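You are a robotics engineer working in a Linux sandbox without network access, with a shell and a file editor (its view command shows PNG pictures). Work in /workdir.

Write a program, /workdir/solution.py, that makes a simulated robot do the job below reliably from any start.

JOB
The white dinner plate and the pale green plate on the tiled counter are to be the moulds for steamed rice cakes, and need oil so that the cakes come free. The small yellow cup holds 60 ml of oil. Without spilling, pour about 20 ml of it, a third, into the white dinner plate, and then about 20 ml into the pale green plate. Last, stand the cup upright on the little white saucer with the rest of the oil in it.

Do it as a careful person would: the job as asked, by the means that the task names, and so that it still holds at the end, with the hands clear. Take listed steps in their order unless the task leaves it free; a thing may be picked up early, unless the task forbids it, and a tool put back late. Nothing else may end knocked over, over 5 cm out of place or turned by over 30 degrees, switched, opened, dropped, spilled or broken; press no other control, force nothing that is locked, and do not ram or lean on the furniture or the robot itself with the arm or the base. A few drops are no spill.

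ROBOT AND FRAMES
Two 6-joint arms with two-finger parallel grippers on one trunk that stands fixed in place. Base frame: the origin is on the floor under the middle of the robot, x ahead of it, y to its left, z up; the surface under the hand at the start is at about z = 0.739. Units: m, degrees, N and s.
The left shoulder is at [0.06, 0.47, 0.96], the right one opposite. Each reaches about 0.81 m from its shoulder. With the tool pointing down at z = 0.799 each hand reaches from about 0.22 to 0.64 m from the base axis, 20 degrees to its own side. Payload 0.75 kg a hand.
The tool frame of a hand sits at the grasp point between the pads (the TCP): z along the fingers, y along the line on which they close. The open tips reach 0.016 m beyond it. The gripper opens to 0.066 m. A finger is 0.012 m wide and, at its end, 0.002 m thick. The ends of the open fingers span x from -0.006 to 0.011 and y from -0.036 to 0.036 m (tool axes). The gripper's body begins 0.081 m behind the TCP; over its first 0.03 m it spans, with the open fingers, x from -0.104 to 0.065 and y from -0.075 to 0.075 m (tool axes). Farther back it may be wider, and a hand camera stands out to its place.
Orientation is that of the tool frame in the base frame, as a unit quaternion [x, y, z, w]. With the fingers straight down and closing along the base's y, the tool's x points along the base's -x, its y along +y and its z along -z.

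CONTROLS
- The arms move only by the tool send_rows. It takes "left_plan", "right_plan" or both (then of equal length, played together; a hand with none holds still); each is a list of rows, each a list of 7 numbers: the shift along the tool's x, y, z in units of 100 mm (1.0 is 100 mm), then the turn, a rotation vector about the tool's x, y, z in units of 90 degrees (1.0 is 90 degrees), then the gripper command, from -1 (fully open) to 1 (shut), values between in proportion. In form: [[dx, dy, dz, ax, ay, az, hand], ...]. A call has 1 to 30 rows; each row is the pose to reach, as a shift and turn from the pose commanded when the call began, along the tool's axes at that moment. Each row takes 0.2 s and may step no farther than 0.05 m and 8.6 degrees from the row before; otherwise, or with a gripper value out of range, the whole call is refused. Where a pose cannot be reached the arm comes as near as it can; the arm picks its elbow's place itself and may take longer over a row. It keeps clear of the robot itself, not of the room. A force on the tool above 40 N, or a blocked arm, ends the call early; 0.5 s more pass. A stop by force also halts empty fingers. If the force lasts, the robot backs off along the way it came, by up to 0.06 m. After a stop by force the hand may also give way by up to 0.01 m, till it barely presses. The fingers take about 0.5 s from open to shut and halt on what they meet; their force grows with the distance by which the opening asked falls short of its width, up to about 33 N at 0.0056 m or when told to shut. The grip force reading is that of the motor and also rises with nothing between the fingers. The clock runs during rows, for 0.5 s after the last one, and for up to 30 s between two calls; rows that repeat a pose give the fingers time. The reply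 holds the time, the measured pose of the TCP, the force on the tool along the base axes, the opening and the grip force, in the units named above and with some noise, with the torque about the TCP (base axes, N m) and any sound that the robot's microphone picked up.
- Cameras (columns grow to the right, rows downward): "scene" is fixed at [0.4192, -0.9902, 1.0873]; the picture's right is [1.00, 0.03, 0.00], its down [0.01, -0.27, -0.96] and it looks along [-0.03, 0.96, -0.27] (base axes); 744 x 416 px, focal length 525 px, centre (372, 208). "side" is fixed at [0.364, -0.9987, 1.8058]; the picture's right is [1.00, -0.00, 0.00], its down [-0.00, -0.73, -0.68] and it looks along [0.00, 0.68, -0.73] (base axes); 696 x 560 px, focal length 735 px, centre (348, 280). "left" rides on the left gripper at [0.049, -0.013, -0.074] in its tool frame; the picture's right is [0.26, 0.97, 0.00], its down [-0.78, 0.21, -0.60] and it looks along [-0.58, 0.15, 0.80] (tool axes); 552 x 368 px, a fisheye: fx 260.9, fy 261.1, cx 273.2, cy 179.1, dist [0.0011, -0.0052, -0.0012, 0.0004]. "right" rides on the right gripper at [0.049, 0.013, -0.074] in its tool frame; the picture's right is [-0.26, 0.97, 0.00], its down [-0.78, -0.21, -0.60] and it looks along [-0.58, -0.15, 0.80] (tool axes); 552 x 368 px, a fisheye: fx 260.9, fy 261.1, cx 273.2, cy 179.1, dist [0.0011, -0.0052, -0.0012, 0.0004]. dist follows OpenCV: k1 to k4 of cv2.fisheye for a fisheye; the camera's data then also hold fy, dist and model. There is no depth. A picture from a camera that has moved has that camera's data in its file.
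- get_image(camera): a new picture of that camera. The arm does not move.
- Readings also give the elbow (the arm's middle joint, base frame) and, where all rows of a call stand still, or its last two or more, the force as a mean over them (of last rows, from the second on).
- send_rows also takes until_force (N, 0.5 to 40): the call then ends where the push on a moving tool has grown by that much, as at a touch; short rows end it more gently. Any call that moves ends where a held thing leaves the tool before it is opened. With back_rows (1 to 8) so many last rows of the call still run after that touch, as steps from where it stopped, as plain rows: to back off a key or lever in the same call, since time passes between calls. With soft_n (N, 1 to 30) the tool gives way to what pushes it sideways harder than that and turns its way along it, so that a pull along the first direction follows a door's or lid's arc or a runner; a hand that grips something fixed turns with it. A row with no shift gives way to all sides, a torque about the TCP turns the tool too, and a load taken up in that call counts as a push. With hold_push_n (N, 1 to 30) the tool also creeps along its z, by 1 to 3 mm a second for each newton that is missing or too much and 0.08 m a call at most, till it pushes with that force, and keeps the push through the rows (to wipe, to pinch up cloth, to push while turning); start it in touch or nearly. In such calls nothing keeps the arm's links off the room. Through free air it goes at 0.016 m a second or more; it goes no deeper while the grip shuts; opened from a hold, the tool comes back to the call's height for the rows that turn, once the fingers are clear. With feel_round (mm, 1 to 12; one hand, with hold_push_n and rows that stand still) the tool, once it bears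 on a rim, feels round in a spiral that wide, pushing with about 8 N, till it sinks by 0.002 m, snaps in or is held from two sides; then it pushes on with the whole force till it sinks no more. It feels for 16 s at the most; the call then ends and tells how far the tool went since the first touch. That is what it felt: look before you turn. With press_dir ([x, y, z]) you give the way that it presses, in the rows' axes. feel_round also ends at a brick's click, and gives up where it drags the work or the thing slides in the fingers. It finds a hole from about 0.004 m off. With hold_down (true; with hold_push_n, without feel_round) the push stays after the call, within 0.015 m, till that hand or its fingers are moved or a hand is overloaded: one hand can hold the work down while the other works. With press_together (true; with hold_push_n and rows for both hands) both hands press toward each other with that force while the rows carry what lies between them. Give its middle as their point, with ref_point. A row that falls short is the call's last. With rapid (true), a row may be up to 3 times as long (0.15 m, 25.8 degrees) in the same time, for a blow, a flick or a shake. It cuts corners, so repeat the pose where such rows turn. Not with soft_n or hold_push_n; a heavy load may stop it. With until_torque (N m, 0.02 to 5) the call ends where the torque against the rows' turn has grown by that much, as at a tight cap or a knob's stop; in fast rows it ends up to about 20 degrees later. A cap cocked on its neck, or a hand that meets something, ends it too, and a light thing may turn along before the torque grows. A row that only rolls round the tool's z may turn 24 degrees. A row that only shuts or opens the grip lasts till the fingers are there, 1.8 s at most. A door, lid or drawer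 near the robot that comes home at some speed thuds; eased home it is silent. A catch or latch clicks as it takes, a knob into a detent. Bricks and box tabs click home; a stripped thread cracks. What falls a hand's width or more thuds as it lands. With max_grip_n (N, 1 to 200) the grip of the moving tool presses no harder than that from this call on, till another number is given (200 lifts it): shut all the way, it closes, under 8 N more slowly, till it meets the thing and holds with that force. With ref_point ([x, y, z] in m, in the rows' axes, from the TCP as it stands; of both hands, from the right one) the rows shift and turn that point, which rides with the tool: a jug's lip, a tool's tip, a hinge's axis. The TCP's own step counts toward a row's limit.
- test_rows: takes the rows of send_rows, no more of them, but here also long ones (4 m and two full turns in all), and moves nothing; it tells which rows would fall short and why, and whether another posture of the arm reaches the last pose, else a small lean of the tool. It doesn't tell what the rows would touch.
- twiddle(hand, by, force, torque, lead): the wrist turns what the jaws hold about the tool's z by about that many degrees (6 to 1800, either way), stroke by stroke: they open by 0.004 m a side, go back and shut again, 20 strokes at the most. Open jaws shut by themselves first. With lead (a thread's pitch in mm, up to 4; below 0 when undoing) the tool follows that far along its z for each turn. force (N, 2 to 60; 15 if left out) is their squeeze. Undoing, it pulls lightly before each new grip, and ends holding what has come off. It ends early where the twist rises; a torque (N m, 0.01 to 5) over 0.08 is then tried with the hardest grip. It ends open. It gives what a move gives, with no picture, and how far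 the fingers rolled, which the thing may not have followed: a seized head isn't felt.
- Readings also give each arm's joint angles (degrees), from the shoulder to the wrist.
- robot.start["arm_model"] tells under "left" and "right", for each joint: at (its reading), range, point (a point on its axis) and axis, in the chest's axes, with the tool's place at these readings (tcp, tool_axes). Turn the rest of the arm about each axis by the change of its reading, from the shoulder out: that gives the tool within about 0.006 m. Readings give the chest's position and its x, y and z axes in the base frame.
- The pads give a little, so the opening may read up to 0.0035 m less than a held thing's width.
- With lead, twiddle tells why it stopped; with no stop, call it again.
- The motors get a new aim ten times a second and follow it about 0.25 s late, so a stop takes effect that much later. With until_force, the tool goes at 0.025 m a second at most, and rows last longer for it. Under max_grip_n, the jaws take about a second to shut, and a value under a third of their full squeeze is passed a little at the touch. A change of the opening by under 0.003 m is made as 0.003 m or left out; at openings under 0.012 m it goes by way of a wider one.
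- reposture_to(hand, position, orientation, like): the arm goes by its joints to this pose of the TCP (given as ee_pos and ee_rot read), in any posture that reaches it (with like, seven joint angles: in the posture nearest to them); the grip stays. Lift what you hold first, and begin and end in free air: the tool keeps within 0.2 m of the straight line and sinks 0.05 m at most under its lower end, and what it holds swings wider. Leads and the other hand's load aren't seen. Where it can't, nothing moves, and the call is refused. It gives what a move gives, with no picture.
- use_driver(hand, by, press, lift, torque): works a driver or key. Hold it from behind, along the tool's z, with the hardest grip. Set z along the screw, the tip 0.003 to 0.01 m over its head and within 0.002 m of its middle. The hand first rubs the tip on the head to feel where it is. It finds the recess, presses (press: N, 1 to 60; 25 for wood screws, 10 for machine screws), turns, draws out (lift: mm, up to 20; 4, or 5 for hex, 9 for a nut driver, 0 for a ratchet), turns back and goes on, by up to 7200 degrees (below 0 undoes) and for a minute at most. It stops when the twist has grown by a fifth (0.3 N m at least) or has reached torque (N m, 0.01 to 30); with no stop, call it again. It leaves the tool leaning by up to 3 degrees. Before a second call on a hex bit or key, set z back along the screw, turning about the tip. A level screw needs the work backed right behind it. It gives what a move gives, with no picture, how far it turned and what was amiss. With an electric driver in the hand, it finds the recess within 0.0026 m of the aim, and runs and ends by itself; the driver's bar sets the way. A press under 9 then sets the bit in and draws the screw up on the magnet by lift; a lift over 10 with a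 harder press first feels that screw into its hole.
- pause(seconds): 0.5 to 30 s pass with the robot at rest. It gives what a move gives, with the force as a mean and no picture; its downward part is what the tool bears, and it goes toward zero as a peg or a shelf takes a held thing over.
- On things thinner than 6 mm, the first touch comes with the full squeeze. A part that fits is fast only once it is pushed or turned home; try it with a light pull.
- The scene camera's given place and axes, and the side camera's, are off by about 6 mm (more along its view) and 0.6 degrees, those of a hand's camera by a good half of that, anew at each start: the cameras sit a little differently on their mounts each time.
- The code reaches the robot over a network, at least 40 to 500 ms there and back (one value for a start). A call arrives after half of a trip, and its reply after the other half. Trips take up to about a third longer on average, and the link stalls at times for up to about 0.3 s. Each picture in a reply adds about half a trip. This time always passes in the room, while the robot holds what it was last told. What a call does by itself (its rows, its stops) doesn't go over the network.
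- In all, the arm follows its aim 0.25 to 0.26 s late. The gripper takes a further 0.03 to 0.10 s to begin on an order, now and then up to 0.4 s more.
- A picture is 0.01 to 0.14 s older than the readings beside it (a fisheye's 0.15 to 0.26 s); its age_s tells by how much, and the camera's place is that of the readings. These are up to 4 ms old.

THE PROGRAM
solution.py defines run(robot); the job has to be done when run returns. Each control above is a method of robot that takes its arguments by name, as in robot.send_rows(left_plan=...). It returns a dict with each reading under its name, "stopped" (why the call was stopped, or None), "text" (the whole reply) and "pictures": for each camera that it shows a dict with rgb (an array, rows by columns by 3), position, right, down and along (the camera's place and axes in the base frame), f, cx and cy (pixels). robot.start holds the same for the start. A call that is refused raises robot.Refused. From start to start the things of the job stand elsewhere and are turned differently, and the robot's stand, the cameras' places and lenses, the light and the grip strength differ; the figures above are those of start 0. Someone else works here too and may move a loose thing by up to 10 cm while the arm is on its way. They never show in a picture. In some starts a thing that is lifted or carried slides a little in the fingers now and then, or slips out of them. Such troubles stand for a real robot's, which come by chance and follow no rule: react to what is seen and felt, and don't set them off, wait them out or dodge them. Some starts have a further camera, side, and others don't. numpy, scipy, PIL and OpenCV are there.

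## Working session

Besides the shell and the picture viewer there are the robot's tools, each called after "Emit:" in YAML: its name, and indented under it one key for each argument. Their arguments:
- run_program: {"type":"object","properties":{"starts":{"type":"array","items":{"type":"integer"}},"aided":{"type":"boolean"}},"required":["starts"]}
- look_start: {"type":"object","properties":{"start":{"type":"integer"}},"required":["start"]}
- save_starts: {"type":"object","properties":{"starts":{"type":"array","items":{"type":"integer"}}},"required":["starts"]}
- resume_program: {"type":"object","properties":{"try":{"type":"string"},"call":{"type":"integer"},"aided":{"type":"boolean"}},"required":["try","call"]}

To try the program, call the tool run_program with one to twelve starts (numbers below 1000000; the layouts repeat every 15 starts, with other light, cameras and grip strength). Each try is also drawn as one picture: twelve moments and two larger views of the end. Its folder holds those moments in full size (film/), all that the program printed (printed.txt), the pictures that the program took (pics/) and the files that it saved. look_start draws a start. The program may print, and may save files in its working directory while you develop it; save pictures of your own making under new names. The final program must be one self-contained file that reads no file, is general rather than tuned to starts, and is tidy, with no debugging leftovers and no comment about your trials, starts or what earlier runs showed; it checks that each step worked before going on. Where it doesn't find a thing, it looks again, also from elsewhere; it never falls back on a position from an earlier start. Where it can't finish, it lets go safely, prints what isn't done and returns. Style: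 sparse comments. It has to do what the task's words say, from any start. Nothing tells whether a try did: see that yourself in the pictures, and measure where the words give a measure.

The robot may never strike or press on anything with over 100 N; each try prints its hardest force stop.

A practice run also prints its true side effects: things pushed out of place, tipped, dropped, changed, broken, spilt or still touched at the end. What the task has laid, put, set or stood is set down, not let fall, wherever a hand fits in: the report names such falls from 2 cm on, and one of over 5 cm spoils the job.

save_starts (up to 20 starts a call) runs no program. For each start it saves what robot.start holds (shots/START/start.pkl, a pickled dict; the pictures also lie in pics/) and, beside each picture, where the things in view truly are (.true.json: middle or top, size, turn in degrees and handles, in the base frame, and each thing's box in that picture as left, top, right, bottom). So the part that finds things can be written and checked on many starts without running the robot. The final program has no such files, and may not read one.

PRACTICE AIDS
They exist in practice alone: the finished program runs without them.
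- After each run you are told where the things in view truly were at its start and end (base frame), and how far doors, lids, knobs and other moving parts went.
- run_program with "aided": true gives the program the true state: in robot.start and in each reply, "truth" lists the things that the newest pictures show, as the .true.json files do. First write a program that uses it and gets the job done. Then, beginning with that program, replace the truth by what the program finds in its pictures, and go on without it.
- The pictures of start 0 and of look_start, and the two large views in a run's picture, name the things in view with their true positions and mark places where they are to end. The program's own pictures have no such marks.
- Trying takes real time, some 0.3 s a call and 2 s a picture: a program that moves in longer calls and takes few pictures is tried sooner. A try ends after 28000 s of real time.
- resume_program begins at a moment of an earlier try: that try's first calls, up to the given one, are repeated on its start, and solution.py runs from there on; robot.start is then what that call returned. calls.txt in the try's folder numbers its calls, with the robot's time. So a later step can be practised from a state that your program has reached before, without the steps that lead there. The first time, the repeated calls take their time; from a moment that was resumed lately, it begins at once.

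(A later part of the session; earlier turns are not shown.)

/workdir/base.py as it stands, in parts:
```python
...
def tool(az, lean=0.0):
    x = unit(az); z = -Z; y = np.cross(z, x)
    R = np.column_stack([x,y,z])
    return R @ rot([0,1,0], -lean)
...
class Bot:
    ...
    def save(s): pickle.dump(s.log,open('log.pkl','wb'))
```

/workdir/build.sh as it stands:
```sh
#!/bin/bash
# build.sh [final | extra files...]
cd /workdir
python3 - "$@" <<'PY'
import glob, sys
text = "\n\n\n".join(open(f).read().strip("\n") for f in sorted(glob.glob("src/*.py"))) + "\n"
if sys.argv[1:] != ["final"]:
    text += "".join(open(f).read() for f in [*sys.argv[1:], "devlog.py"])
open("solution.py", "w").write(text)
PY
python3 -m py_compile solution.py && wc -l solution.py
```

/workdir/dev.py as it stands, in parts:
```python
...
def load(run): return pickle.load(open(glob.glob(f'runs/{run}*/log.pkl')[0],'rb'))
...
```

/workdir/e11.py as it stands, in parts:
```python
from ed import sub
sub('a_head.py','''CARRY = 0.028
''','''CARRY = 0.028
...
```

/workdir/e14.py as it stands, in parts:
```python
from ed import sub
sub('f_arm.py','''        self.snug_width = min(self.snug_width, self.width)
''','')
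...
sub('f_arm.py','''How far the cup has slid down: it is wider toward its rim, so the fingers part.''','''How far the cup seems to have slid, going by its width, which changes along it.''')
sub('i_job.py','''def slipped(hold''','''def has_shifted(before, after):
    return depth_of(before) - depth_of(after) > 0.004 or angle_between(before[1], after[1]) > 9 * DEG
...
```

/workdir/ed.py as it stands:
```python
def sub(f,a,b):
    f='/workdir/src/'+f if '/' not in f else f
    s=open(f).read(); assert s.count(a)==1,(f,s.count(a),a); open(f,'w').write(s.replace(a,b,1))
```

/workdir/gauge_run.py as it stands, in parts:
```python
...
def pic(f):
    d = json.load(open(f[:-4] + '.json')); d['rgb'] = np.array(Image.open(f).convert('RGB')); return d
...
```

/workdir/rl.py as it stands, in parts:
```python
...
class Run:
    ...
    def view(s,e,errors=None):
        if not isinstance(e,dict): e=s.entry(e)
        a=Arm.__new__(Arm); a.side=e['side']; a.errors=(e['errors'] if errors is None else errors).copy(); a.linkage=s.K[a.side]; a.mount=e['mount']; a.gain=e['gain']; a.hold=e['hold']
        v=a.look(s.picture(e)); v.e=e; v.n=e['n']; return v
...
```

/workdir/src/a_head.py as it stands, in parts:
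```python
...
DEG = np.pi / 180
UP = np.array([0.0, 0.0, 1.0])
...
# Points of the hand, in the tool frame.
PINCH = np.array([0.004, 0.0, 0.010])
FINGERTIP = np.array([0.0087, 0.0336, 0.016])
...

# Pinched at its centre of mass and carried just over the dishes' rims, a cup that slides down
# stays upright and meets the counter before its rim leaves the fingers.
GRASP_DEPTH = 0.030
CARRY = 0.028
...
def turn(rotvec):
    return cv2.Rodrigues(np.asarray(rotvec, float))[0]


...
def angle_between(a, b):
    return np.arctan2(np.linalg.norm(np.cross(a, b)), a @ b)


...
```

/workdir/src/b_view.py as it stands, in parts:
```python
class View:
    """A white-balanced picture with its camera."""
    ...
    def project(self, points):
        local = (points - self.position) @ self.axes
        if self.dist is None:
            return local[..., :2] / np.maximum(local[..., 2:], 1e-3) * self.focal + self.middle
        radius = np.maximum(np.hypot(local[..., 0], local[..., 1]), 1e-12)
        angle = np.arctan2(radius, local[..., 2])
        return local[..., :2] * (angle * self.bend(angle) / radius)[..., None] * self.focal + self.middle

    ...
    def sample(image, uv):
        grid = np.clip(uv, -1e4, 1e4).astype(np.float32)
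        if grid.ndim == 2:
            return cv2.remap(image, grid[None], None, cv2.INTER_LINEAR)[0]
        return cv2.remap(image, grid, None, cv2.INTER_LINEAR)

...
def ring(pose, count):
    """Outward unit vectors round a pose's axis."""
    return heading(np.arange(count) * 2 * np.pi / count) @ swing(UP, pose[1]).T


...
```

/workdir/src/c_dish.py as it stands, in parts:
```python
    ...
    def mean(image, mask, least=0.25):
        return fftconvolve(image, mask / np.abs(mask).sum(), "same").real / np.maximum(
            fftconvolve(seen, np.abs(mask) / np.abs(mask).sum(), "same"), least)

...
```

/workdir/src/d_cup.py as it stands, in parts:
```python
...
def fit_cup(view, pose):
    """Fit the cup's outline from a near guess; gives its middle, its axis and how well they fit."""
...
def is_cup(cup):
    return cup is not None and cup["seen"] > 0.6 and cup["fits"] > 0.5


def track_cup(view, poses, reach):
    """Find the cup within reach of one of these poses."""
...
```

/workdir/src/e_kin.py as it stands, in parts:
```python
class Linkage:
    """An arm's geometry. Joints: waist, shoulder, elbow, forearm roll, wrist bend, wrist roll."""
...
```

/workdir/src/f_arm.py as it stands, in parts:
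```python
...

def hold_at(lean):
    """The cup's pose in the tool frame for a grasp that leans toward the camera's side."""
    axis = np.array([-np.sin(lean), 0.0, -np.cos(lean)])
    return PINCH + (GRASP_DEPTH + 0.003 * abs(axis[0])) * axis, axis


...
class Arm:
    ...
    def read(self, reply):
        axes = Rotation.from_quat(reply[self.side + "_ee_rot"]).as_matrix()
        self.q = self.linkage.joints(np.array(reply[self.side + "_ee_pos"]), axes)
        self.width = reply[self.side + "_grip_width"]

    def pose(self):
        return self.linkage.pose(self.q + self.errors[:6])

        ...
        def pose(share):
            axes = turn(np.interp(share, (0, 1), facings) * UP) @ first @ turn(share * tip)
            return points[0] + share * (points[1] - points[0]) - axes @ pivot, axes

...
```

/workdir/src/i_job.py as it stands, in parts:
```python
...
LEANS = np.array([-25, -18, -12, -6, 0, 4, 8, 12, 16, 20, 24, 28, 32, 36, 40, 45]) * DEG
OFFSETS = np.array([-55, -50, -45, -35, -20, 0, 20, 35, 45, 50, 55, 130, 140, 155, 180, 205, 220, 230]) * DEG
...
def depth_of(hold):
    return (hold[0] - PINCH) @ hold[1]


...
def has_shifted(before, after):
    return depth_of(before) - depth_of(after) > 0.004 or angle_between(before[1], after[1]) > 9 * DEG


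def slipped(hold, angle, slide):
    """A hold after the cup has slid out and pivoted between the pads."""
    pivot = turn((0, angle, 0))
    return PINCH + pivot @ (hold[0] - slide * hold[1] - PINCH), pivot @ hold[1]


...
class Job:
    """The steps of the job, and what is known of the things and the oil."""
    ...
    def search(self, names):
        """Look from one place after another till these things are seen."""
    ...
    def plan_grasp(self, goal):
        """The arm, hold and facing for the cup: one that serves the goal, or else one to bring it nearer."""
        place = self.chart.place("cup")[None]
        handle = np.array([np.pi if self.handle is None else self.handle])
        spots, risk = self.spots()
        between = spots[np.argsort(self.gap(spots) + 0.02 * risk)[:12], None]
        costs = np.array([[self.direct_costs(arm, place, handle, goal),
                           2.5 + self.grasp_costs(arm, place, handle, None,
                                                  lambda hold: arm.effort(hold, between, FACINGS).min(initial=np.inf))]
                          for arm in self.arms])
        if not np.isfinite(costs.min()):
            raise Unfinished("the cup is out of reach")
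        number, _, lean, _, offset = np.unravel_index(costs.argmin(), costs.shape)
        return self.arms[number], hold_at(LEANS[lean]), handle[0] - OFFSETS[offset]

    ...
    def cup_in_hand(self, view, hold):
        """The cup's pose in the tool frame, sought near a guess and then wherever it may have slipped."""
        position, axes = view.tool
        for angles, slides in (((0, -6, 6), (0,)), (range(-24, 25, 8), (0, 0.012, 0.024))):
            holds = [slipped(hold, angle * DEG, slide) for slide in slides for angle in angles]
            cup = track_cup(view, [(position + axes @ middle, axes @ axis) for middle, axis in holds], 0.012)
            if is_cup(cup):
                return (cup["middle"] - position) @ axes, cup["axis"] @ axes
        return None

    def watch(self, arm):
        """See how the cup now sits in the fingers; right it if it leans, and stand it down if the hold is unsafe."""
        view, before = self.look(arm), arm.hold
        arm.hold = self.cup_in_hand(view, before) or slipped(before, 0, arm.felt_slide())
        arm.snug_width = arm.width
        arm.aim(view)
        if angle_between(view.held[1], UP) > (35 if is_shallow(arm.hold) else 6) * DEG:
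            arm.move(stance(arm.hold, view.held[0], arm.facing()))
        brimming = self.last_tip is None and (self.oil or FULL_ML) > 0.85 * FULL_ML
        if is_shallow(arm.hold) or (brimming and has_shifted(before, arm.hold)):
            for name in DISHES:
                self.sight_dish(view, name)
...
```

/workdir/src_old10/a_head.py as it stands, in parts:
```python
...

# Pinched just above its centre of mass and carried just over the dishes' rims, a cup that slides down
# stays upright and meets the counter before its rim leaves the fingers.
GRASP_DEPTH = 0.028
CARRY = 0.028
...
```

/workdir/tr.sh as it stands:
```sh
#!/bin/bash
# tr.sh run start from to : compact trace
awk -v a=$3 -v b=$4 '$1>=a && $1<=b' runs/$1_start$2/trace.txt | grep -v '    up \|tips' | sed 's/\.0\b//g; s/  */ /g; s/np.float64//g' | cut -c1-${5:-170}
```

```bash
cd /workdir && ./tr.sh 038 63 100 126 190; echo; ./tr.sh 038 116 14 34 190; echo; ./tr.sh 038 120 14 26 190
```

```text
102 169.5 move left n=6 to [390 20 795] err [1.8 -1 6.3] [-0.4 -0.3 0.1] q [-54 27 45 -0 72 139] lead [-0 2.2 -0.1 -0.2 -0.2 -0.2] w 0.048
103 169.5 pic 26 left watch ([0.403, 0.026, 0.795], 37, 1)
103 169.5 in hand ('[7.3 0 -23.3]', '[0.3 -0.2]') guess [7.2 0 -23] [-0.1 -0]
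104 169.5 pic 27 left watch ([0.403, 0.026, 0.796], 37, 1)
104 169.5 in hand ('[7.3 -0 -23.2]', '[0.3 -0.3]') guess [7.3 0 -23.3] [0.3 -0.2]
104 169.5 level 38.9
105 169.5 pic 28 left watch ([0.404, 0.026, 0.796], 37, 1)
105 169.5 in hand ('[7.3 -0 -23.3]', '[0.3 -0.3]') guess [7.3 -0 -23.2] [0.3 -0.3]
105 169.5 level 39
105 169.5 STOCK oil 38.9 {'dinner plate': 19.7, 'green plate': 0}
106 173.1 move left n=5 to [401 44 801] err [-0.9 -2.8 2.5] [-0.4 -0.1 -0.2] q [-52 30 52 -1 69 138] lead [0.1 2.2 0.6 0 -0.2 -0.3] w 0.048
107 175.3 move left n=5 to [410 68 801] err [1.7 0.7 1.7] [-0 -0.4 0] q [-49 33 58 -0 66 137] lead [-0.1 2 0.3 0.2 0 -0.1] w 0.0496
108 175.3 pic 29 left watch ([0.417, 0.079, 0.766], 49, 32)
108 175.3 in hand ('[15 -0.5 4.2]', '[3.9 -2.3]') guess [7.3 -0 -23.3] [0.3 -0.3]
108 175.3 green plate seen [458 218 758] [457 218 758] raw err [7 5 -4] err [6 5 -3] map [7 3] sd 14 dq [0.1 -0.4 -0.6 0.6 -1.2 3.5]
108 175.3 REST
109 178.2 move left n=2 to [411 69 803] err [-0.4 0.9 0.6] [0.2 0.1 0] q [-49 33 58 0 67 137] lead [-0.1 1.9 0.3 0.1 -0.3 -0.1] w 0.0496
110 179.9 move left n=5 to [411 69 799] err [0.9 -0.1 3.8] [-0.1 -0.3 -0] q [-49 33 58 0 66 137] lead [-0.1 -1.2 0.2 -0.1 -0.1 -0] w 0.0496
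111 182 move left n=7 to [411 69 795] err [1.7 -0.4 7.6] [-0.3 -0.6 0.1] q [-49 33 58 0 66 136] lead [-0.1 -1.5 0.2 -0.4 -0.3 0.2] w 0.0496
112 184.3 move left n=8 to [411 69 791] err [3.4 -1.3 10.9] [-0.6 -0.9 -0.2] q [-49 33 58 0 65 137] lead [-0.2 -1.8 0.3 -0.4 -0.2 0.2] w 0.0496
113 187 move left n=10 to [411 69 787] err [4.6 -2.1 14.2] [-1 -1.1 0.4] q [-49 33 58 0 65 136] lead [-0.3 -2.2 0.6 -0.4 -0.2 0.2] w 0.0493
114 189.9 move left n=11 to [411 69 783] err [6.7 -3.6 16.8] [-1.5 -1.5 -0.3] q [-49 33 58 0 64 137] lead [-0.6 -2.4 0.7 -0.4 0.1 0.1] w 0.0493
117 192.3 pic 30 left rest ([0.42, 0.077, 0.764], 52, 41)
117 192.3 in hand None guess [15 -0.5 4.2] [3.9 -2.3]
118 195.3 move left n=6 to [415 62 797] err [3.2 1.6 2.6] [-0.1 -0.2 0.1] q [-49 33 57 0 64 137] lead [-0.4 -1 -0.1 -0.1 -0.1 -0.4] w 0.0499
118 195.3 put cup [433 61 796]
121 200.4 move left n=7 to [413 64 882] err [-1.8 -0.1 -5.4] [0.4 0.5 0.2] q [-49 39 54 0 75 136] lead [-0.1 1.9 -0.2 0.1 -0.1 0.1] w 0.066
121 200.4 EXC come_over Upset('the cup slid down in the fingers')
122 201.7 PLAN grasp green plate left lean 0 facing 100 handle 45
123 206 move left n=17 to [431 72 874] err [-0.5 -2.6 -2.2] [-0.3 0 -0.2] q [-47 35 47 -1 79 29] lead [0.1 -0.4 0 0 0.2 -0.2] w 0.066
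124 206 pic 31 left pick_up ([0.421, 0.075, 0.764], 53, 43)
124 206 cup False handle 45
124 206 SEARCH ['cup']
125 209.5 move left n=11 to [381 364 1019] err [1.5 -2.7 0.4] [-0.3 -0.4 -0.3] q [-23 79 88 8 88 53] lead [0.3 1.1 0.6 0.7 0.3 0.4] w 0.066
126 209.5 pic 32 right overview ([0.421, 0.075, 0.764], 53, 43)
126 209.5 cup False handle 45
126 209.5 PLAN grasp green plate left lean 0 facing 100 handle 45

 18 31.5 move right n=6 to [451 -1 795] err [0.4 0 1.4] [-0.2 0.1 -0.1] q [52 19 31 -5 69 17] lead [-0.1 2.8 1 0 -0.8 -0.1] w 0.0493
 19 31.5 pic 7 right watch ([0.45, -0.02, 0.767], -91, 25)
 19 31.5 in hand ('[15.7 -0 -4.2]', '[14.6 -0.3]') guess [2.2 -0 -22.4] [-8.3 -0.2]
 19 31.5 REST
 20 34 move right n=2 to [451 -1 796] err [0.2 0.3 1] [0.2 -0.2 0] q [52 19 31 -5 68 17] lead [-0.1 2.5 0.6 0.1 -0.5 -0.1] w 0.0493
 21 35.8 move right n=6 to [451 -1 792] err [0 0.5 3.5] [0.3 -0.2 0.1] q [52 19 31 -4 68 17] lead [-0.1 -0.6 0.1 0 -0.3 0] w 0.0493
 22 37.8 move right n=7 to [451 -1 788] err [2.5 2.1 7.5] [0.8 -0.3 -0.3] q [52 19 31 -4 68 17] lead [0.1 -0.6 0.9 -0.2 -0.8 0.1] w 0.0493
 23 40 move right n=8 to [451 -1 784] err [5.8 4.8 11] [1.5 -1.3 0.1] q [52 18 30 -5 67 17] lead [0.2 -0.6 1.3 -0.2 -0.2 0.3] w 0.0493
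 24 42.6 move right n=10 to [451 -1 780] err [5.4 4.4 14.7] [1.3 -1.3 0.1] q [52 19 31 -5 67 17] lead [0.3 -1.1 1.1 -0.1 -0.1 0.4] w 0.0493
 25 45.5 move right n=11 to [451 -1 776] err [6.1 7.5 18.5] [1.8 -1.9 -0] q [52 18 30 -5 66 17] lead [0.2 -1.2 1.5 0.3 -0.5 0.1] w 0.0493
 28 47.7 pic 8 right rest ([0.453, -0.014, 0.771], -93, 16)
 28 47.7 in hand ('[13.9 0.2 -6]', '[3.8 0.1]') guess [15.7 -0 -4.2] [14.6 -0.3]
 29 50.8 move right n=11 to [468 15 787] err [-0.5 1.3 3.5] [0 -0.4 0.1] q [52 12 18 -5 72 17] lead [-0.2 -0.6 0.1 0.2 -0.2 -0.2] w 0.0499
 29 50.8 put cup [455 8 793]
 32 55.4 move right n=7 to [454 7 870] err [0.2 1.7 -4.6] [0.1 0.4 0.2] q [52 21 22 -5 78 17] lead [0.2 2.8 1.5 -0.3 -0.6 0.5] w 0.0658
 32 55.4 EXC close_on Upset('the cup slid down in the fingers')
 33 56.6 PLAN grasp dinner plate right lean 12 facing -141 handle -96
 34 58.1 move right n=3 to [429 -13 874] err [1.2 -0.7 -1.2] [-0.1 -0.2 -0.2] q [53 35 47 -5 65 13] lead [0.2 2 0.6 0 -0.6 -0.3] w 0.0658

 17 28.9 move right n=6 to [353 -158 797] err [0.1 0 -0] [-0.1 0.2 0.2] q [47 49 90 -1 51 75] lead [0.1 2 -0 0.6 -0.2 0] w 0.0498
 18 28.9 pic 7 right watch ([0.338, -0.142, 0.767], 101, 18)
 18 28.9 in hand None guess [6.1 0 -21.1] [0 -0.1]
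 18 28.9 REST
 19 31.1 move right n=2 to [353 -158 798] err [0.8 0.4 0.5] [0.1 -0 -0.1] q [47 49 90 -1 51 75] lead [0.2 2 0.1 0.6 -0.2 0] w 0.0498
 20 32.6 move right n=5 to [353 -158 794] err [1.4 1.1 2.8] [0.3 -0.3 -0.1] q [47 49 90 -1 51 76] lead [0.2 -0.9 0.5 0.6 -0.3 -0.1] w 0.0498
 21 34.6 move right n=7 to [353 -158 790] err [2.2 2.2 6.5] [0.6 -0.5 -0.1] q [47 49 90 -1 50 76] lead [0.3 -1.3 0.6 0.6 -0.5 -0.2] w 0.0496
 22 36.7 move right n=8 to [353 -158 786] err [3.6 3.5 10] [0.9 -1 -0] q [47 49 90 -1 50 76] lead [0.3 -1.8 0.6 0.6 -0.4 -0.2] w 0.0496
 23 39.1 move right n=9 to [353 -158 782] err [5.6 4.8 12.9] [1.4 -1.4 -0] q [47 49 90 -1 49 75] lead [0.3 -2.1 0.7 0.8 -0.1 -0.3] w 0.0493
 24 42 move right n=11 to [353 -158 778] err [5.1 4.9 12.2] [1.3 -1.4 -0] q [47 48 90 -1 48 76] lead [0.3 -2.1 0.6 1 -0.1 -0.4] w 0.049
 25 44.5 move right n=10 to [353 -158 774] err [5.4 5.3 16] [1.4 -1.4 0.2] q [47 48 90 -1 48 75] lead [0.3 -2.5 0.7 0.6 -0.5 -0.3] w 0.0493
 26 47.5 move right n=12 to [353 -158 770] err [5.7 5.6 17.8] [1.5 -1.6 0.2] q [47 48 90 -1 48 75] lead [0.3 -2.8 0.7 0.8 -0.6 -0.2] w 0.0493
```

```bash
cd /workdir && cat > t90.py <<'E'
"""all slides: hold before, handle offset, true tilt after"""
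import sys,glob,re,numpy as np,os
rows=[]
for d in sorted(x for g in sys.argv[1:] for x in glob.glob(f'runs/{g}_*')):
    if not os.path.exists(d+'/trace.txt'): continue
    L=open(d+'/trace.txt').read().split('\n'); first=False; off=None; oil=60; tilt=None; z0=None
    for i,l in enumerate(L):
        m=re.search(r'PLAN grasp.* lean (-?\d+) facing (-?\d+) handle (-?\d+)',l)
        if m: off=(int(m[3])-int(m[2])+180)%360-180
        m=re.search(r'STOCK oil ([\d.]+)',l)
        if m: oil=float(m[1])
        if ' pic ' in l:
            mode=l.split()[5]; side=l.split()[4]
            m=re.search(r'\(\[([^\]]*)\], *(-?[\d.]+), *(\S+)\)',l)
            tilt=m and m[3]; z=m and float(m[1].split(',')[2])
        if 'in hand' in l:
            a=[np.array(x.split(),float) for x in re.findall(r'\[([^\]]*)\]',l)]
            if mode=='close_on': first=True; continue
            if mode!='watch': continue
            ax=lambda v:np.array([*np.radians(v),-np.sqrt(1-np.sum(np.radians(v)**2))])
            dep=lambda m,v:(m-[4,0,10])@ax(v)
            b=a[-2:]; d0=dep(*b); lat=b[0][0]-d0*ax(b[1])[0]-4
            if len(a)==2:
                if z is None or z>.772: first=False; continue
                piv=sl=np.nan
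            else:
                piv=a[1][0]-b[1][0]; sl=d0-dep(a[0],a[1])
                if sl<9: first=False; continue
            if d0>15:
                s=1 if abs(off or 0)<90 else -1
                rows.append((d0,f"{d[5:]:13s} {l.split()[0]:>3s} {side[0]} {'lift ' if first else 'carry'} oil {oil:2.0f} off {off} lean {-b[1][0]:4.0f} depth {d0:4.1f} lat_to_handle {lat*s:5.1f} slide {sl:4.1f} pivot_to_handle {piv*s:5.1f} true {tilt}"))
            first=False
for r in sorted(rows): print(r[1])
E
python3 t90.py 022 023 024 025 026 027 028 032 033 038; ls runs/038_start63/pics | grep png | tr '\n' ' ' | cut -c300-700
```

```text
026_start86    77 r lift  oil 60 off 50 lean    9 depth 16.6 lat_to_handle   2.9 slide 12.6 pivot_to_handle  -0.1 true 0
026_start63   104 r lift  oil 60 off 130 lean    8 depth 18.4 lat_to_handle  -0.3 slide 21.5 pivot_to_handle  -0.0 true 2
026_start83   169 r lift  oil 60 off -55 lean    1 depth 18.7 lat_to_handle   2.5 slide 18.2 pivot_to_handle   0.6 true 2
026_start15   139 r lift  oil 60 off -55 lean    0 depth 19.4 lat_to_handle  -2.9 slide 21.1 pivot_to_handle   0.2 true 0
026_start62    60 l lift  oil 60 off -55 lean   -0 depth 20.8 lat_to_handle   1.8 slide 21.1 pivot_to_handle   0.3 true 0
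026_start23   244 r lift  oil 60 off -55 lean   -0 depth 20.9 lat_to_handle  -0.3 slide 15.7 pivot_to_handle  -0.2 true 1
032_start25   172 l carry oil 20 off -130 lean   27 depth 22.5 lat_to_handle  -2.7 slide 25.0 pivot_to_handle  11.6 true 14
032_start25   143 l carry oil 20 off -130 lean   27 depth 23.2 lat_to_handle  -3.5 slide 26.1 pivot_to_handle   8.6 true 11
032_start63   200 r carry oil 20 off 130 lean   27 depth 23.7 lat_to_handle  -1.3 slide 19.2 pivot_to_handle  18.8 true 27
027_start94   206 l carry oil 19 off -130 lean   24 depth 24.0 lat_to_handle  -0.2 slide 24.0 pivot_to_handle  14.8 true None
033_start83   124 r lift  oil 20 off 130 lean   37 depth 24.2 lat_to_handle  -1.8 slide 19.3 pivot_to_handle   7.8 true 15
027_start94   233 l lift  oil 19 off -130 lean   23 depth 24.5 lat_to_handle  -2.7 slide 22.4 pivot_to_handle   7.1 true None
033_start25   135 l carry oil 21 off 130 lean   28 depth 24.9 lat_to_handle  -2.8 slide 30.1 pivot_to_handle   7.2 true 9
033_start26   134 r carry oil 21 off 130 lean   19 depth 24.9 lat_to_handle  -2.9 slide 28.7 pivot_to_handle   3.6 true 4
032_start18    29 r lift  oil 60 off 130 lean    9 depth 25.9 lat_to_handle  -7.8 slide 24.2 pivot_to_handle   2.7 true 3
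033_start83   154 r carry oil 20 off 130 lean   34 depth 25.9 lat_to_handle  -0.9 slide 16.3 pivot_to_handle   9.0 true 15
033_start86    18 r lift  oil 60 off 50 lean    8 depth 26.2 lat_to_handle   5.1 slide 13.6 pivot_to_handle  11.3 true 11
032_start25   114 l lift  oil 20 off 130 lean   27 depth 26.3 lat_to_handle  -3.5 slide 18.1 pivot_to_handle   5.8 true 7
027_start94   178 l carry oil 19 off -130 lean   24 depth 26.3 lat_to_handle   0.7 slide 26.5 pivot_to_handle  19.9 true None
032_start18    54 r lift  oil 60 off 130 lean    9 depth 26.7 lat_to_handle  -5.1 slide 23.5 pivot_to_handle   0.6 true 2
032_start62    81 r carry oil 59 off 55 lean   -6 depth 27.1 lat_to_handle   1.3 slide 21.4 pivot_to_handle  -0.4 true 2
027_start97    21 r carry oil 59 off 55 lean   -0 depth 27.8 lat_to_handle   1.8 slide 16.0 pivot_to_handle   8.2 true None
033_start120   82 l lift  oil 40 off 55 lean    0 depth 28.0 lat_to_handle  -0.6 slide 21.0 pivot_to_handle   6.1 true 6
033_start62    44 r lift  oil 60 off -50 lean    8 depth 28.1 lat_to_handle   1.9 slide 17.9 pivot_to_handle   7.0 true 8
032_start18    85 r carry oil 59 off 130 lean   12 depth 28.2 lat_to_handle  -2.0 slide 29.3 pivot_to_handle   0.6 true 2
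032_start63    16 r lift  oil 60 off 130 lean    8 depth 28.6 lat_to_handle  -2.4 slide 17.7 pivot_to_handle   0.1 true 2
028_start105   23 r carry oil 60 off -55 lean   -1 depth 29.2 lat_to_handle   0.2 slide 26.8 pivot_to_handle   0.4 true None
038_start138   16 r lift  oil 60 off 130 lean    8 depth 29.4 lat_to_handle  -2.7 slide 19.0 pivot_to_handle  -0.8 true 0
027_start94    47 r carry oil 59 off 55 lean   -0 depth 29.8 lat_to_handle   2.2 slide 29.7 pivot_to_handle   3.7 true None
038_start18   132 l lift  oil 39 off -55 lean    0 depth 30.0 lat_to_handle   0.5 slide 19.3 pivot_to_handle   8.4 true 10
032_start63   102 l carry oil 39 off 55 lean   -0 depth 30.3 lat_to_handle   0.6 slide 20.5 pivot_to_handle   9.0 true 9
022_start5    142 l lift  oil 20 off -130 lean   16 depth 30.4 lat_to_handle  -2.9 slide 21.1 pivot_to_handle   7.4 true 8
038_start25   152 l carry oil 21 off -130 lean   27 depth 30.5 lat_to_handle  -1.2 slide 24.7 pivot_to_handle  19.3 true 28
032_start18   177 l carry oil 38 off 55 lean   -1 depth 30.6 lat_to_handle  -0.2 slide 24.6 pivot_to_handle   4.3 true 5
032_start62    16 l lift  oil 60 off -55 lean   -0 depth 30.7 lat_to_handle   0.8 slide 21.8 pivot_to_handle   5.2 true 5
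038_start26   162 r lift  oil 20 off 130 lean   20 depth 30.7 lat_to_handle  -1.5 slide 20.0 pivot_to_handle   9.2 true 11
022_start12    14 r lift  oil 60 off -45 lean   12 depth 30.8 lat_to_handle   4.0 slide 23.6 pivot_to_handle  15.6 true 16
038_start18    21 r lift  oil 60 off 130 lean    9 depth 30.9 lat_to_handle  -4.1 slide 12.9 pivot_to_handle  -3.7 true 2
038_start120   18 r lift  oil 60 off -55 lean   -0 depth 31.1 lat_to_handle   2.1 slide  nan pivot_to_handle   nan true 18
038_start83    57 r carry oil 59 off -55 lean   -0 depth 31.2 lat_to_handle  -1.1 slide 22.3 pivot_to_handle   4.4 true 5
032_start63   127 l lift  oil 39 off 55 lean    0 depth 31.5 lat_to_handle   4.1 slide 18.1 pivot_to_handle   7.2 true 27
038_start127   93 l carry oil 40 off 55 lean   -6 depth 31.5 lat_to_handle   1.6 slide 11.4 pivot_to_handle   2.0 true 7
023_start0    173 r carry oil 20 off 130 lean   27 depth 31.7 lat_to_handle  -2.8 slide 13.5 pivot_to_handle   7.8 true 12
032_start26    21 r carry oil 59 off 50 lean    7 depth 32.2 lat_to_handle   2.5 slide 24.4 pivot_to_handle  14.9 true 19
038_start83    26 r carry oil 59 off -55 lean   -0 depth 32.3 lat_to_handle   0.0 slide 26.8 pivot_to_handle   3.9 true 4
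038_start116   19 r lift  oil 60 off 50 lean    8 depth 32.3 lat_to_handle   2.9 slide 15.6 pivot_to_handle  22.9 true 25
038_start116  117 l carry oil 36 off -55 lean   -1 depth 32.4 lat_to_handle   3.1 slide 21.7 pivot_to_handle  10.3 true 13
025_start83    14 r lift  oil 60 off -55 lean    0 depth 32.4 lat_to_handle   1.6 slide 20.6 pivot_to_handle   9.1 true None
025_start82    14 r lift  oil 60 off -55 lean   -0 depth 32.6 lat_to_handle   0.1 slide 30.8 pivot_to_handle   1.1 true None
022_start67    19 r carry oil 59 off -55 lean    0 depth 32.7 lat_to_handle   0.2 slide 16.1 pivot_to_handle  28.6 true 29
024_start12   193 l carry oil 58 off -55 lean   -0 depth 32.7 lat_to_handle   2.5 slide 10.6 pivot_to_handle   8.6 true 24
022_start5     78 l lift  oil 40 off -55 lean    0 depth 33.0 lat_to_handle   1.1 slide 26.9 pivot_to_handle   7.9 true 8
023_start7     32 r carry oil 60 off -55 lean    0 depth 33.2 lat_to_handle  -1.4 slide  nan pivot_to_handle   nan true 88
038_start63   108 l carry oil 39 off 55 lean   -0 depth 33.3 lat_to_handle   3.1 slide 26.8 pivot_to_handle   3.6 true 32
023_start1     25 r lift  oil 60 off -55 lean    0 depth 33.6 lat_to_handle  -1.3 slide 15.9 pivot_to_handle   0.8 true 0
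023_start14    87 r carry oil 59 off 55 lean    0 depth 33.8 lat_to_handle   1.8 slide  nan pivot_to_handle   nan true 88
024_start12    51 l lift  oil 59 off -55 lean    0 depth 34.4 lat_to_handle   2.0 slide 28.8 pivot_to_handle  10.1 true 16
022_start61    20 r carry oil 59 off -55 lean   -0 depth 34.5 lat_to_handle   0.6 slide 31.2 pivot_to_handle   5.5 true 6
022_start5     55 l lift  oil 40 off -55 lean   -0 depth 34.5 lat_to_handle   0.7 slide 21.9 pivot_to_handle  11.3 true 19
023_start8     26 r carry oil 59 off -55 lean   -0 depth 34.5 lat_to_handle   0.4 slide 24.9 pivot_to_handle   0.6 true 0
023_start14    53 r lift  oil 60 off 55 lean    0 depth 34.8 lat_to_handle   2.9 slide 21.3 pivot_to_handle   0.1 true 0
023_start0     20 r lift  oil 60 off -55 lean   -0 depth 34.8 lat_to_handle   1.4 slide 19.9 pivot_to_handle   0.8 true 0
024_start0     96 r lift  oil 59 off -55 lean    0 depth 34.9 lat_to_handle   1.0 slide 21.8 pivot_to_handle   7.4 true 9
023_start1     69 r carry oil 39 off -55 lean   -0 depth 35.4 lat_to_handle   0.7 slide 26.0 pivot_to_handle   0.0 true 0
023_start0     64 r carry oil 39 off -55 lean   -0 depth 35.6 lat_to_handle   1.2 slide 19.0 pivot_to_handle  10.7 true 0
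022_start6     46 r carry oil 60 off 55 lean   -1 depth 35.6 lat_to_handle   2.2 slide 25.5 pivot_to_handle  -4.3 true 4
.png 084_right.png 086_right.png 089_right.png 100_right.png 115_left.png 117_left.png 120_left.png 127_left.png 128_left.png 129_left.png 133_left.png 144_left.png 152_left.png 154_right.png 157_left.png 159_right.png 161_left.png 163_right.png 166_left.png 168_right.png 170_left.png 172_right.png 175_left.png 177_right.png 
```

```bash
cd /workdir && cat > t91.py <<'E'
"""grasp accuracy: aim against the hold seen after the lift"""
import sys,glob,re,numpy as np,os
R=[]
ax=lambda v:np.array([*np.radians(v),-np.sqrt(1-np.sum(np.radians(v)**2))])
for d in sorted(x for g in sys.argv[1:] for x in glob.glob(f'runs/{g}_*')):
    if not os.path.exists(d+'/trace.txt'): continue
    deep=int(d[5:8])>=38; first=False; n=0
    for l in open(d+'/trace.txt'):
        m=re.search(r'PLAN grasp.* (left|right) lean (-?\d+) facing (-?\d+) handle (-?\d+)',l)
        if m: side=m[1]; lean=int(m[2]); off=(int(m[4])-int(m[3])+180)%360-180; n=0
        if ' pic ' in l: mode=l.split()[5]
        if 'in hand' in l and 'None' not in l:
            a=[np.array(x.split(),float) for x in re.findall(r'\[([^\]]*)\]',l)]
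            if mode=='close_on': first=True; n+=1; seen=a; continue
            if first and mode=='watch':
                f=lambda m,v:((m-[4,0,10])@ax(v), m[0]-((m-[4,0,10])@ax(v))*ax(v)[0]-4)
                d1,l1=f(a[0],a[1]); d0,l0=f(a[2],a[3]); ds,ls=f(seen[0],seen[1])
                want=(30+3*abs(np.sin(np.radians(lean)))) if deep else 28-7*abs(np.sin(np.radians(lean)))
                if d0-d1<5: R.append((side=='left',lean,abs(off)>90,ls,l0,l1,ds-want,d0-want,d1-want,n))
            first=False
R=np.array(R,float); np.set_printoptions(precision=1,suppress=True)
print('lat seen, lat closed, lat lifted, depth seen, closed, lifted, approaches')
for name,k in (('right lean<3',(R[:,0]==0)&(R[:,1]<3)),('left lean<3',(R[:,0]==1)&(R[:,1]<3)),('lean 3-16',(R[:,1]>=3)&(R[:,1]<=16)),('lean>16',R[:,1]>16)):
    print(name,k.sum(),'behind',int(R[k,2].sum()),'mean',R[k,3:].mean(0),'sd',R[k,3:].std(0))
E
python3 t91.py 032 033 038; python3 - <<'E'
import pickle,glob
from PIL import Image, ImageDraw
C=[('038_start63',108),('038_start63',117),('038_start120',18),('032_start63',127),('024_start12',193),('022_start5',55),('022_start67',19),('038_start116',19),('038_start25',152)]
M=Image.new('RGB',(552*3,368*3))
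for i,(r,c) in enumerate(C):
    L=[x for x in pickle.load(open(f'runs/{r}/log.pkl','rb')) if x['kind']=='look' and x['call']==c][0]
    f=[x for x in sorted(glob.glob(f'runs/{r}/pics/*.png')) if '/000_' not in x][L['n']-1]
    im=Image.open(f).convert('RGB'); ImageDraw.Draw(im).text((3,3),f"{r} {c} {L['truth']['small cup'].get('tilt')}",fill=(255,0,255)); M.paste(im,(i%3*552,i//3*368))
M.save('v/m.png')
E
```

```text
lat seen, lat closed, lat lifted, depth seen, closed, lifted, approaches
right lean<3 20 behind 0 mean [ 0.6  0.9  0.9 -5.3  1.2  1.3  1. ] sd [1.3 1.7 1.6 1.7 1.  0.9 0. ]
left lean<3 39 behind 0 mean [ 0.7  1.4  1.3 -5.2  2.1  2.1  1. ] sd [1.1 1.2 1.2 2.2 1.1 1.1 0.2]
lean 3-16 26 behind 13 mean [ 0.7  3.   2.8 -6.6  0.3  0.3  1. ] sd [1.5 1.2 1.2 1.6 1.5 1.7 0.2]
lean>16 42 behind 42 mean [-1.7  1.7  1.3 -6.  -0.6 -0.6  1. ] sd [1.4 1.2 1.2 1.3 1.  1.1 0.2]
```

View /workdir/v/m.png

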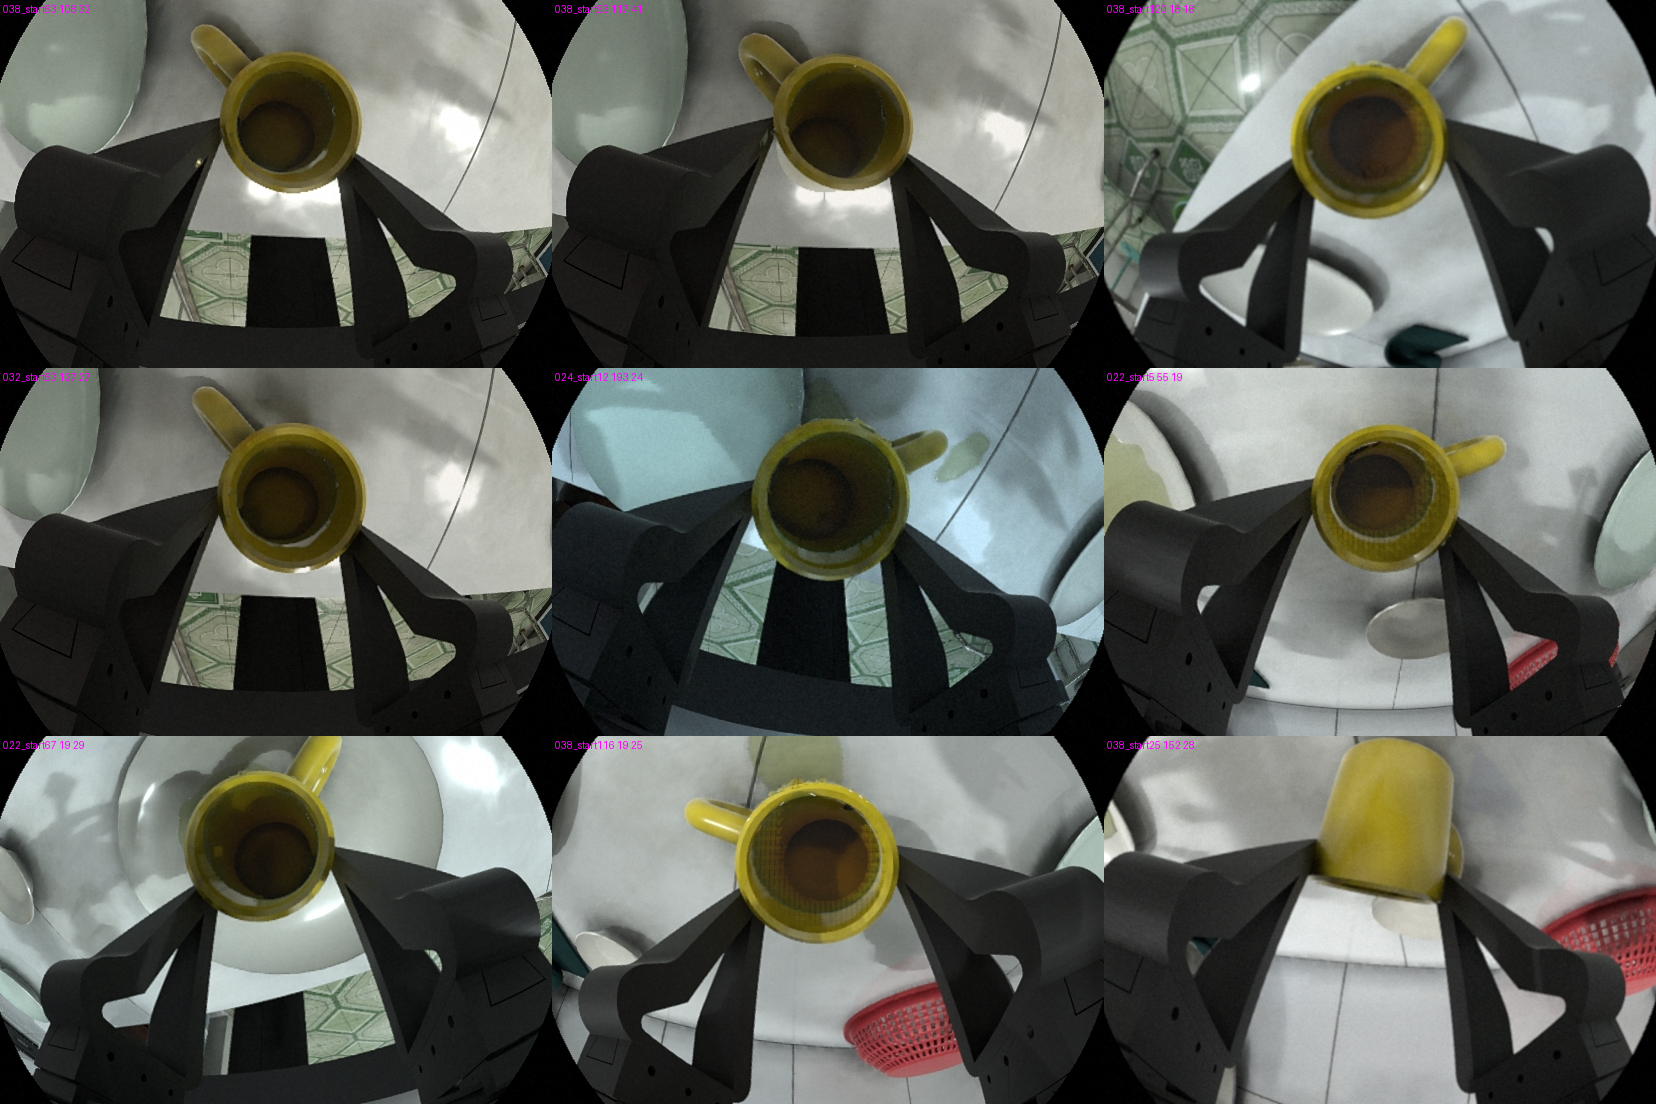

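```bash
cd /workdir && cat > t92.py <<'E'
"""in-hand fits of tilted cups against the true tilt"""
from gauge_run import *
import pickle, types, time
def cases():
    out=[]
    for d in sorted(glob.glob('runs/0*')):
        if int(d[5:8])<22 or not os.path.exists(d+'/log.pkl'): continue
        fs=[x for x in sorted(glob.glob(d+'/pics/*.png')) if '/000_' not in x]
        for L in pickle.load(open(d+'/log.pkl','rb')):
            if L['kind']=='look' and L['hold'] is not None and L['n'] and L['n']<=len(fs):
                t=L['truth'].get('small cup')
                if t and t.get('tilt') is not None and t['centre'][2]<.777 and 3<t['tilt']<60:
                    out.append((d,fs[L['n']-1],{k:L[k] for k in ('call','side','q','errors','mount','gain','hold')},t['tilt']))
    return out
start=pickle.load(open(sorted(glob.glob('shots/*/start.pkl'))[0],'rb'))
def view_of(c):
    d,f,L,_=c; v=View(pic(f),L['gain']); link=Linkage(start['arm_model'][L['side']],np.array(start['chest position']))
    v.tool=position,axes=link.pose(L['q']+L['errors'][:6])
    v.position=position+axes@(L['mount'][0]+L['errors'][6:9]); v.axes=axes@turn(L['errors'][9:12])@L['mount'][1]
    return v
def one(c):
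    v=view_of(c); t=time.time(); h=Job.cup_in_hand(None,v,c[2]['hold']); t=time.time()-t
    return (np.nan,np.nan,t) if h is None else (angle_between(v.tool[1]@h[1],UP)/DEG,depth_of(h)*1e3,t)
if __name__=='__main__':
    if not os.path.exists('tilted.pkl'): pickle.dump(cases(),open('tilted.pkl','wb'))
    C=pickle.load(open('tilted.pkl','rb'))
    with Pool(2) as p: R=np.array(p.map(one,C))
    T=np.array([c[3] for c in C]); e=R[:,0]-T
    print(len(C),'none',np.isnan(e).sum(),'|e|>6',(np.abs(e)>6).sum(),'|e|>10',(np.abs(e)>10).sum(),'median',np.nanmedian(np.abs(e)).round(1),'cpu',R[:,2].mean().round(2))
    for c,r,x in zip(C,R,e):
        if not abs(x)<6: print(c[0][5:],c[2]['call'],'true',c[3],'got',r[:2].round(0))
E
time python3 t92.py
```

```text
93 none 3 |e|>6 4 |e|>10 3 median 0.4 cpu 0.34
023_start1 169 true 19 got [nan nan]
032_start63 127 true 27 got [ 8. 13.]
032_start63 134 true 28 got [13. 14.]
038_start120 18 true 18 got [nan nan]
038_start25 161 true 33 got [25.  7.]
038_start63 108 true 32 got [4. 7.]
038_start63 117 true 41 got [nan nan]
real	0m21.741s
user	0m33.567s
sys	0m2.135s
```

```bash
cd /workdir && python3 - <<'E'
from ed import sub
sub('i_job.py','''        position, axes = view.tool
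        for angles, slides in (((0, -6, 6), (0,)), (range(-24, 25, 8), (0, 0.012, 0.024))):
            holds = [slipped(hold, angle * DEG, slide) for slide in slides for angle in angles]
            cup = track_cup(view, [(position + axes @ middle, axes @ axis) for middle, axis in holds], 0.012)
            if is_cup(cup):
                return (cup["middle"] - position) @ axes, cup["axis"] @ axes
        return None
''','''        position, axes = view.tool

        def sought(angles, slides):
            holds = [slipped(hold, angle * DEG, slide) for slide in slides for angle in angles]
            return track_cup(view, [(position + axes @ middle, axes @ axis) for middle, axis in holds], 0.012)

        def in_tool(cup):
            return (cup["middle"] - position) @ axes, cup["axis"] @ axes

        near = sought((0, -6, 6), (0,))
        if is_cup(near) and not has_shifted(hold, in_tool(near)):
            return in_tool(near)
        found = [cup for cup in (near, sought(range(-32, 33, 8), (0, 0.012, 0.024))) if cup is not None]
        # Looking straight into the cup, the camera sees only its rim, which is found even at a wrong tilt.
        found += [fit_cup(view, (cup["middle"], turn(angle * DEG * axes[:, 1]) @ cup["axis"]))
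                  for cup in found[-1:] for angle in range(-30, 31, 6)]
        best = max(filter(is_cup, found), key=lambda cup: cup["score"], default=None)
        return best and in_tool(best)
''')
E
python3 t92.py
```

```text
93 none 1 |e|>6 4 |e|>10 3 median 0.4 cpu 0.65
023_start1 169 true 19 got [nan nan]
032_start63 127 true 27 got [13. 12.]
032_start63 134 true 28 got [13. 14.]
038_start25 161 true 33 got [25.  7.]
038_start63 108 true 32 got [22.  7.]
```

```bash
cd /workdir && cat > t93.py <<'E'
from t92 import *
C=pickle.load(open('tilted.pkl','rb'))
for c in C:
    if (c[0][5:],c[2]['call']) in (('032_start63',127),('038_start63',108),('038_start63',117),('038_start120',18),('038_start116',19),('024_start12',193),('022_start67',19),('022_start5',55)):
        v=view_of(c); h=Job.cup_in_hand(None,v,c[2]['hold']); position,axes=v.tool
        m,a=position+axes@h[0],axes@h[1]; out=[]
        for k in range(-18,25,6):
            cup=fit_cup(v,(m,turn(k*DEG*axes[:,1])@a)); pose=cup['middle'],cup['axis']
            pts=pose[0]-0.05*pose[1]+np.concatenate([r*ring(pose,24) for r in (.008,.016)])
            out.append(f"{angle_between(cup['axis'],UP)/DEG:.0f}:{cup['score']:.0f}{'' if is_cup(cup) else '?'}/{v.sample(v.logs[...,1],v.project(pts)).mean():.2f}")
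        print(c[0][5:],c[3],' '.join(out))
E
python3 t93.py
```

```text
022_start5 19 22:49/3.98 20:51/3.95 19:54/3.94 18:53/3.95 12:47/4.00 10:44/3.98 5:45/4.04 2:31?/4.17
022_start67 29 43:36/3.93 40:38/3.90 38:41/3.90 32:41/3.72 30:44/3.71 25:44/3.75 23:42/3.75 11:36/3.94
032_start63 27 32:49/3.88 30:40/3.88 20:35?/3.84 13:33?/3.88 11:29?/3.96 6:34/4.05 5:31?/4.10 11:26?/4.31
038_start116 25 35:43/4.02 25:57/3.97 25:58/3.97 24:57/3.97 23:56/3.97 16:44/3.95 12:39/4.02 11:41/4.07
038_start120 18 31:39/4.01 23:42/4.00 20:45/3.98 18:47/3.98 16:47/3.99 10:40/4.00 10:40/4.01 2:28?/4.19
038_start63 32 39:52/3.99 33:55/3.86 32:55/3.85 30:35/3.88 26:40/3.86 19:39/3.83 7:36/3.95 5:31?/4.04
038_start63 41 54:29?/4.48 43:55/3.92 41:61/3.87 41:61/3.86 34:39/3.73 41:48/3.86 41:49/3.87 40:46/3.86
```

```bash
cd /workdir && python3 - <<'E'
from ed import sub
sub('i_job.py','''        found += [fit_cup(view, (cup["middle"], turn(angle * DEG * axes[:, 1]) @ cup["axis"]))
                  for cup in found[-1:] for angle in range(-30, 31, 6)]
''','''        for _ in range(2 if found else 0):
            middle = max(found, key=lambda cup: cup["score"])["middle"]
            found += [fit_cup(view, (middle, axes @ slipped(hold, angle * DEG, 0)[1])) for angle in range(-42, 43, 6)]
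''')
E
python3 t92.py
```

```text
93 none 1 |e|>6 2 |e|>10 1 median 0.3 cpu 0.89
023_start1 169 true 19 got [nan nan]
032_start63 134 true 28 got [13. 14.]
038_start25 161 true 33 got [25.  7.]
```

```bash
cd /workdir && python3 - <<'E'
from ed import sub
sub('i_job.py','''        found = [cup for cup in (near, sought(range(-32, 33, 8), (0, 0.012, 0.024))) if cup is not None]
        # Looking straight into the cup, the camera sees only its rim, which is found even at a wrong tilt.
        for _ in range(2 if found else 0):
''','''        found = [cup for cup in (near, sought(range(-32, 33, 8), (0, 0.012, 0.024))) if cup is not None]
        if not found:
            return None
        # Looking straight into the cup, the camera sees only its rim, which is found even at a wrong tilt.
        for _ in range(2):
''')
sub('a_head.py','PINCH = np.array([0.004, 0.0, 0.010])','PINCH = np.array([0.0025, 0.0, 0.010])')
sub('a_head.py','GRASP_DEPTH = 0.030','GRASP_DEPTH = 0.028')
sub('a_head.py','# Pinched at its centre of mass and','# Pinched just above its centre of mass and')
sub('f_arm.py','''def hold_at(lean):
    """The cup's pose in the tool frame for a grasp that leans toward the camera's side."""
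''','''def hold_at(lean, offset=90 * DEG):
    """The cup's pose in the tool frame for a grasp that leans toward the camera's side.

    The handle, at that offset from the tool's x, draws the centre of mass its way, and the pads follow it.
    """
''')
sub('f_arm.py','''    return PINCH + (GRASP_DEPTH + 0.003 * abs(axis[0])) * axis, axis
''','''    aside = 0.004 * np.clip(np.cos(offset), -0.65, 0.65) * np.cross((0, 1, 0), axis)
    return PINCH + (GRASP_DEPTH + 0.004 * abs(axis[0])) * axis + aside, axis
''')
sub('i_job.py','return self.arms[number], hold_at(LEANS[lean]), handle[0] - OFFSETS[offset]','return self.arms[number], hold_at(LEANS[lean], OFFSETS[offset]), handle[0] - OFFSETS[offset]')
E
./build.sh final; python3 - <<'E'
import sys; sys.path.insert(0,'/workdir')
from solution import *
for l,o in ((0,55),(8,50),(8,130),(28,130),(0,90)): print(l,o,(hold_at(l*DEG,o*DEG)[0]*1e3).round(1))
E
cat > t94.py <<'E'
from t92 import *
import re
def items():
    out=[]
    for d in sorted(glob.glob('runs/038_*')):
        fs=[x for x in sorted(glob.glob(d+'/pics/*.png')) if '/000_' not in x]
        for L in pickle.load(open(d+'/log.pkl','rb')):
            if L['kind']=='look' and L['hold'] is not None and L['n']:
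                out.append((d,fs[L['n']-1],{k:L[k] for k in ('call','side','q','errors','mount','gain','hold')},L['truth']['small cup'].get('tilt')))
    return out
if __name__=='__main__':
    C=items()
    with Pool(2) as p: R=np.array(p.map(one,C,10))
    T=np.array([c[3] for c in C],float); e=R[:,0]-T
    print(len(C),'none',np.isnan(e).sum(),'median',np.nanmedian(np.abs(e)).round(1),'slow',(R[:,2]>.5).sum())
    for c,r,x in zip(C,R,e):
        if not abs(x)<4: print(c[0][5:],c[2]['call'],'true',c[3],'got',r[:2].round(0))
E
time python3 t94.py
```

```text
1452 solution.py
0 55 [  0.2   0.  -18. ]
8 50 [ -4.    0.  -17.9]
8 130 [  1.1   0.  -18.6]
28 130 [ -9.3   0.  -17.6]
0 90 [  2.5   0.  -18. ]
457 none 0 median 0.5 slow 17
038_start25 161 true 33 got [25.  6.]
real	1m6.249s
user	2m1.835s
sys	0m6.987s
```

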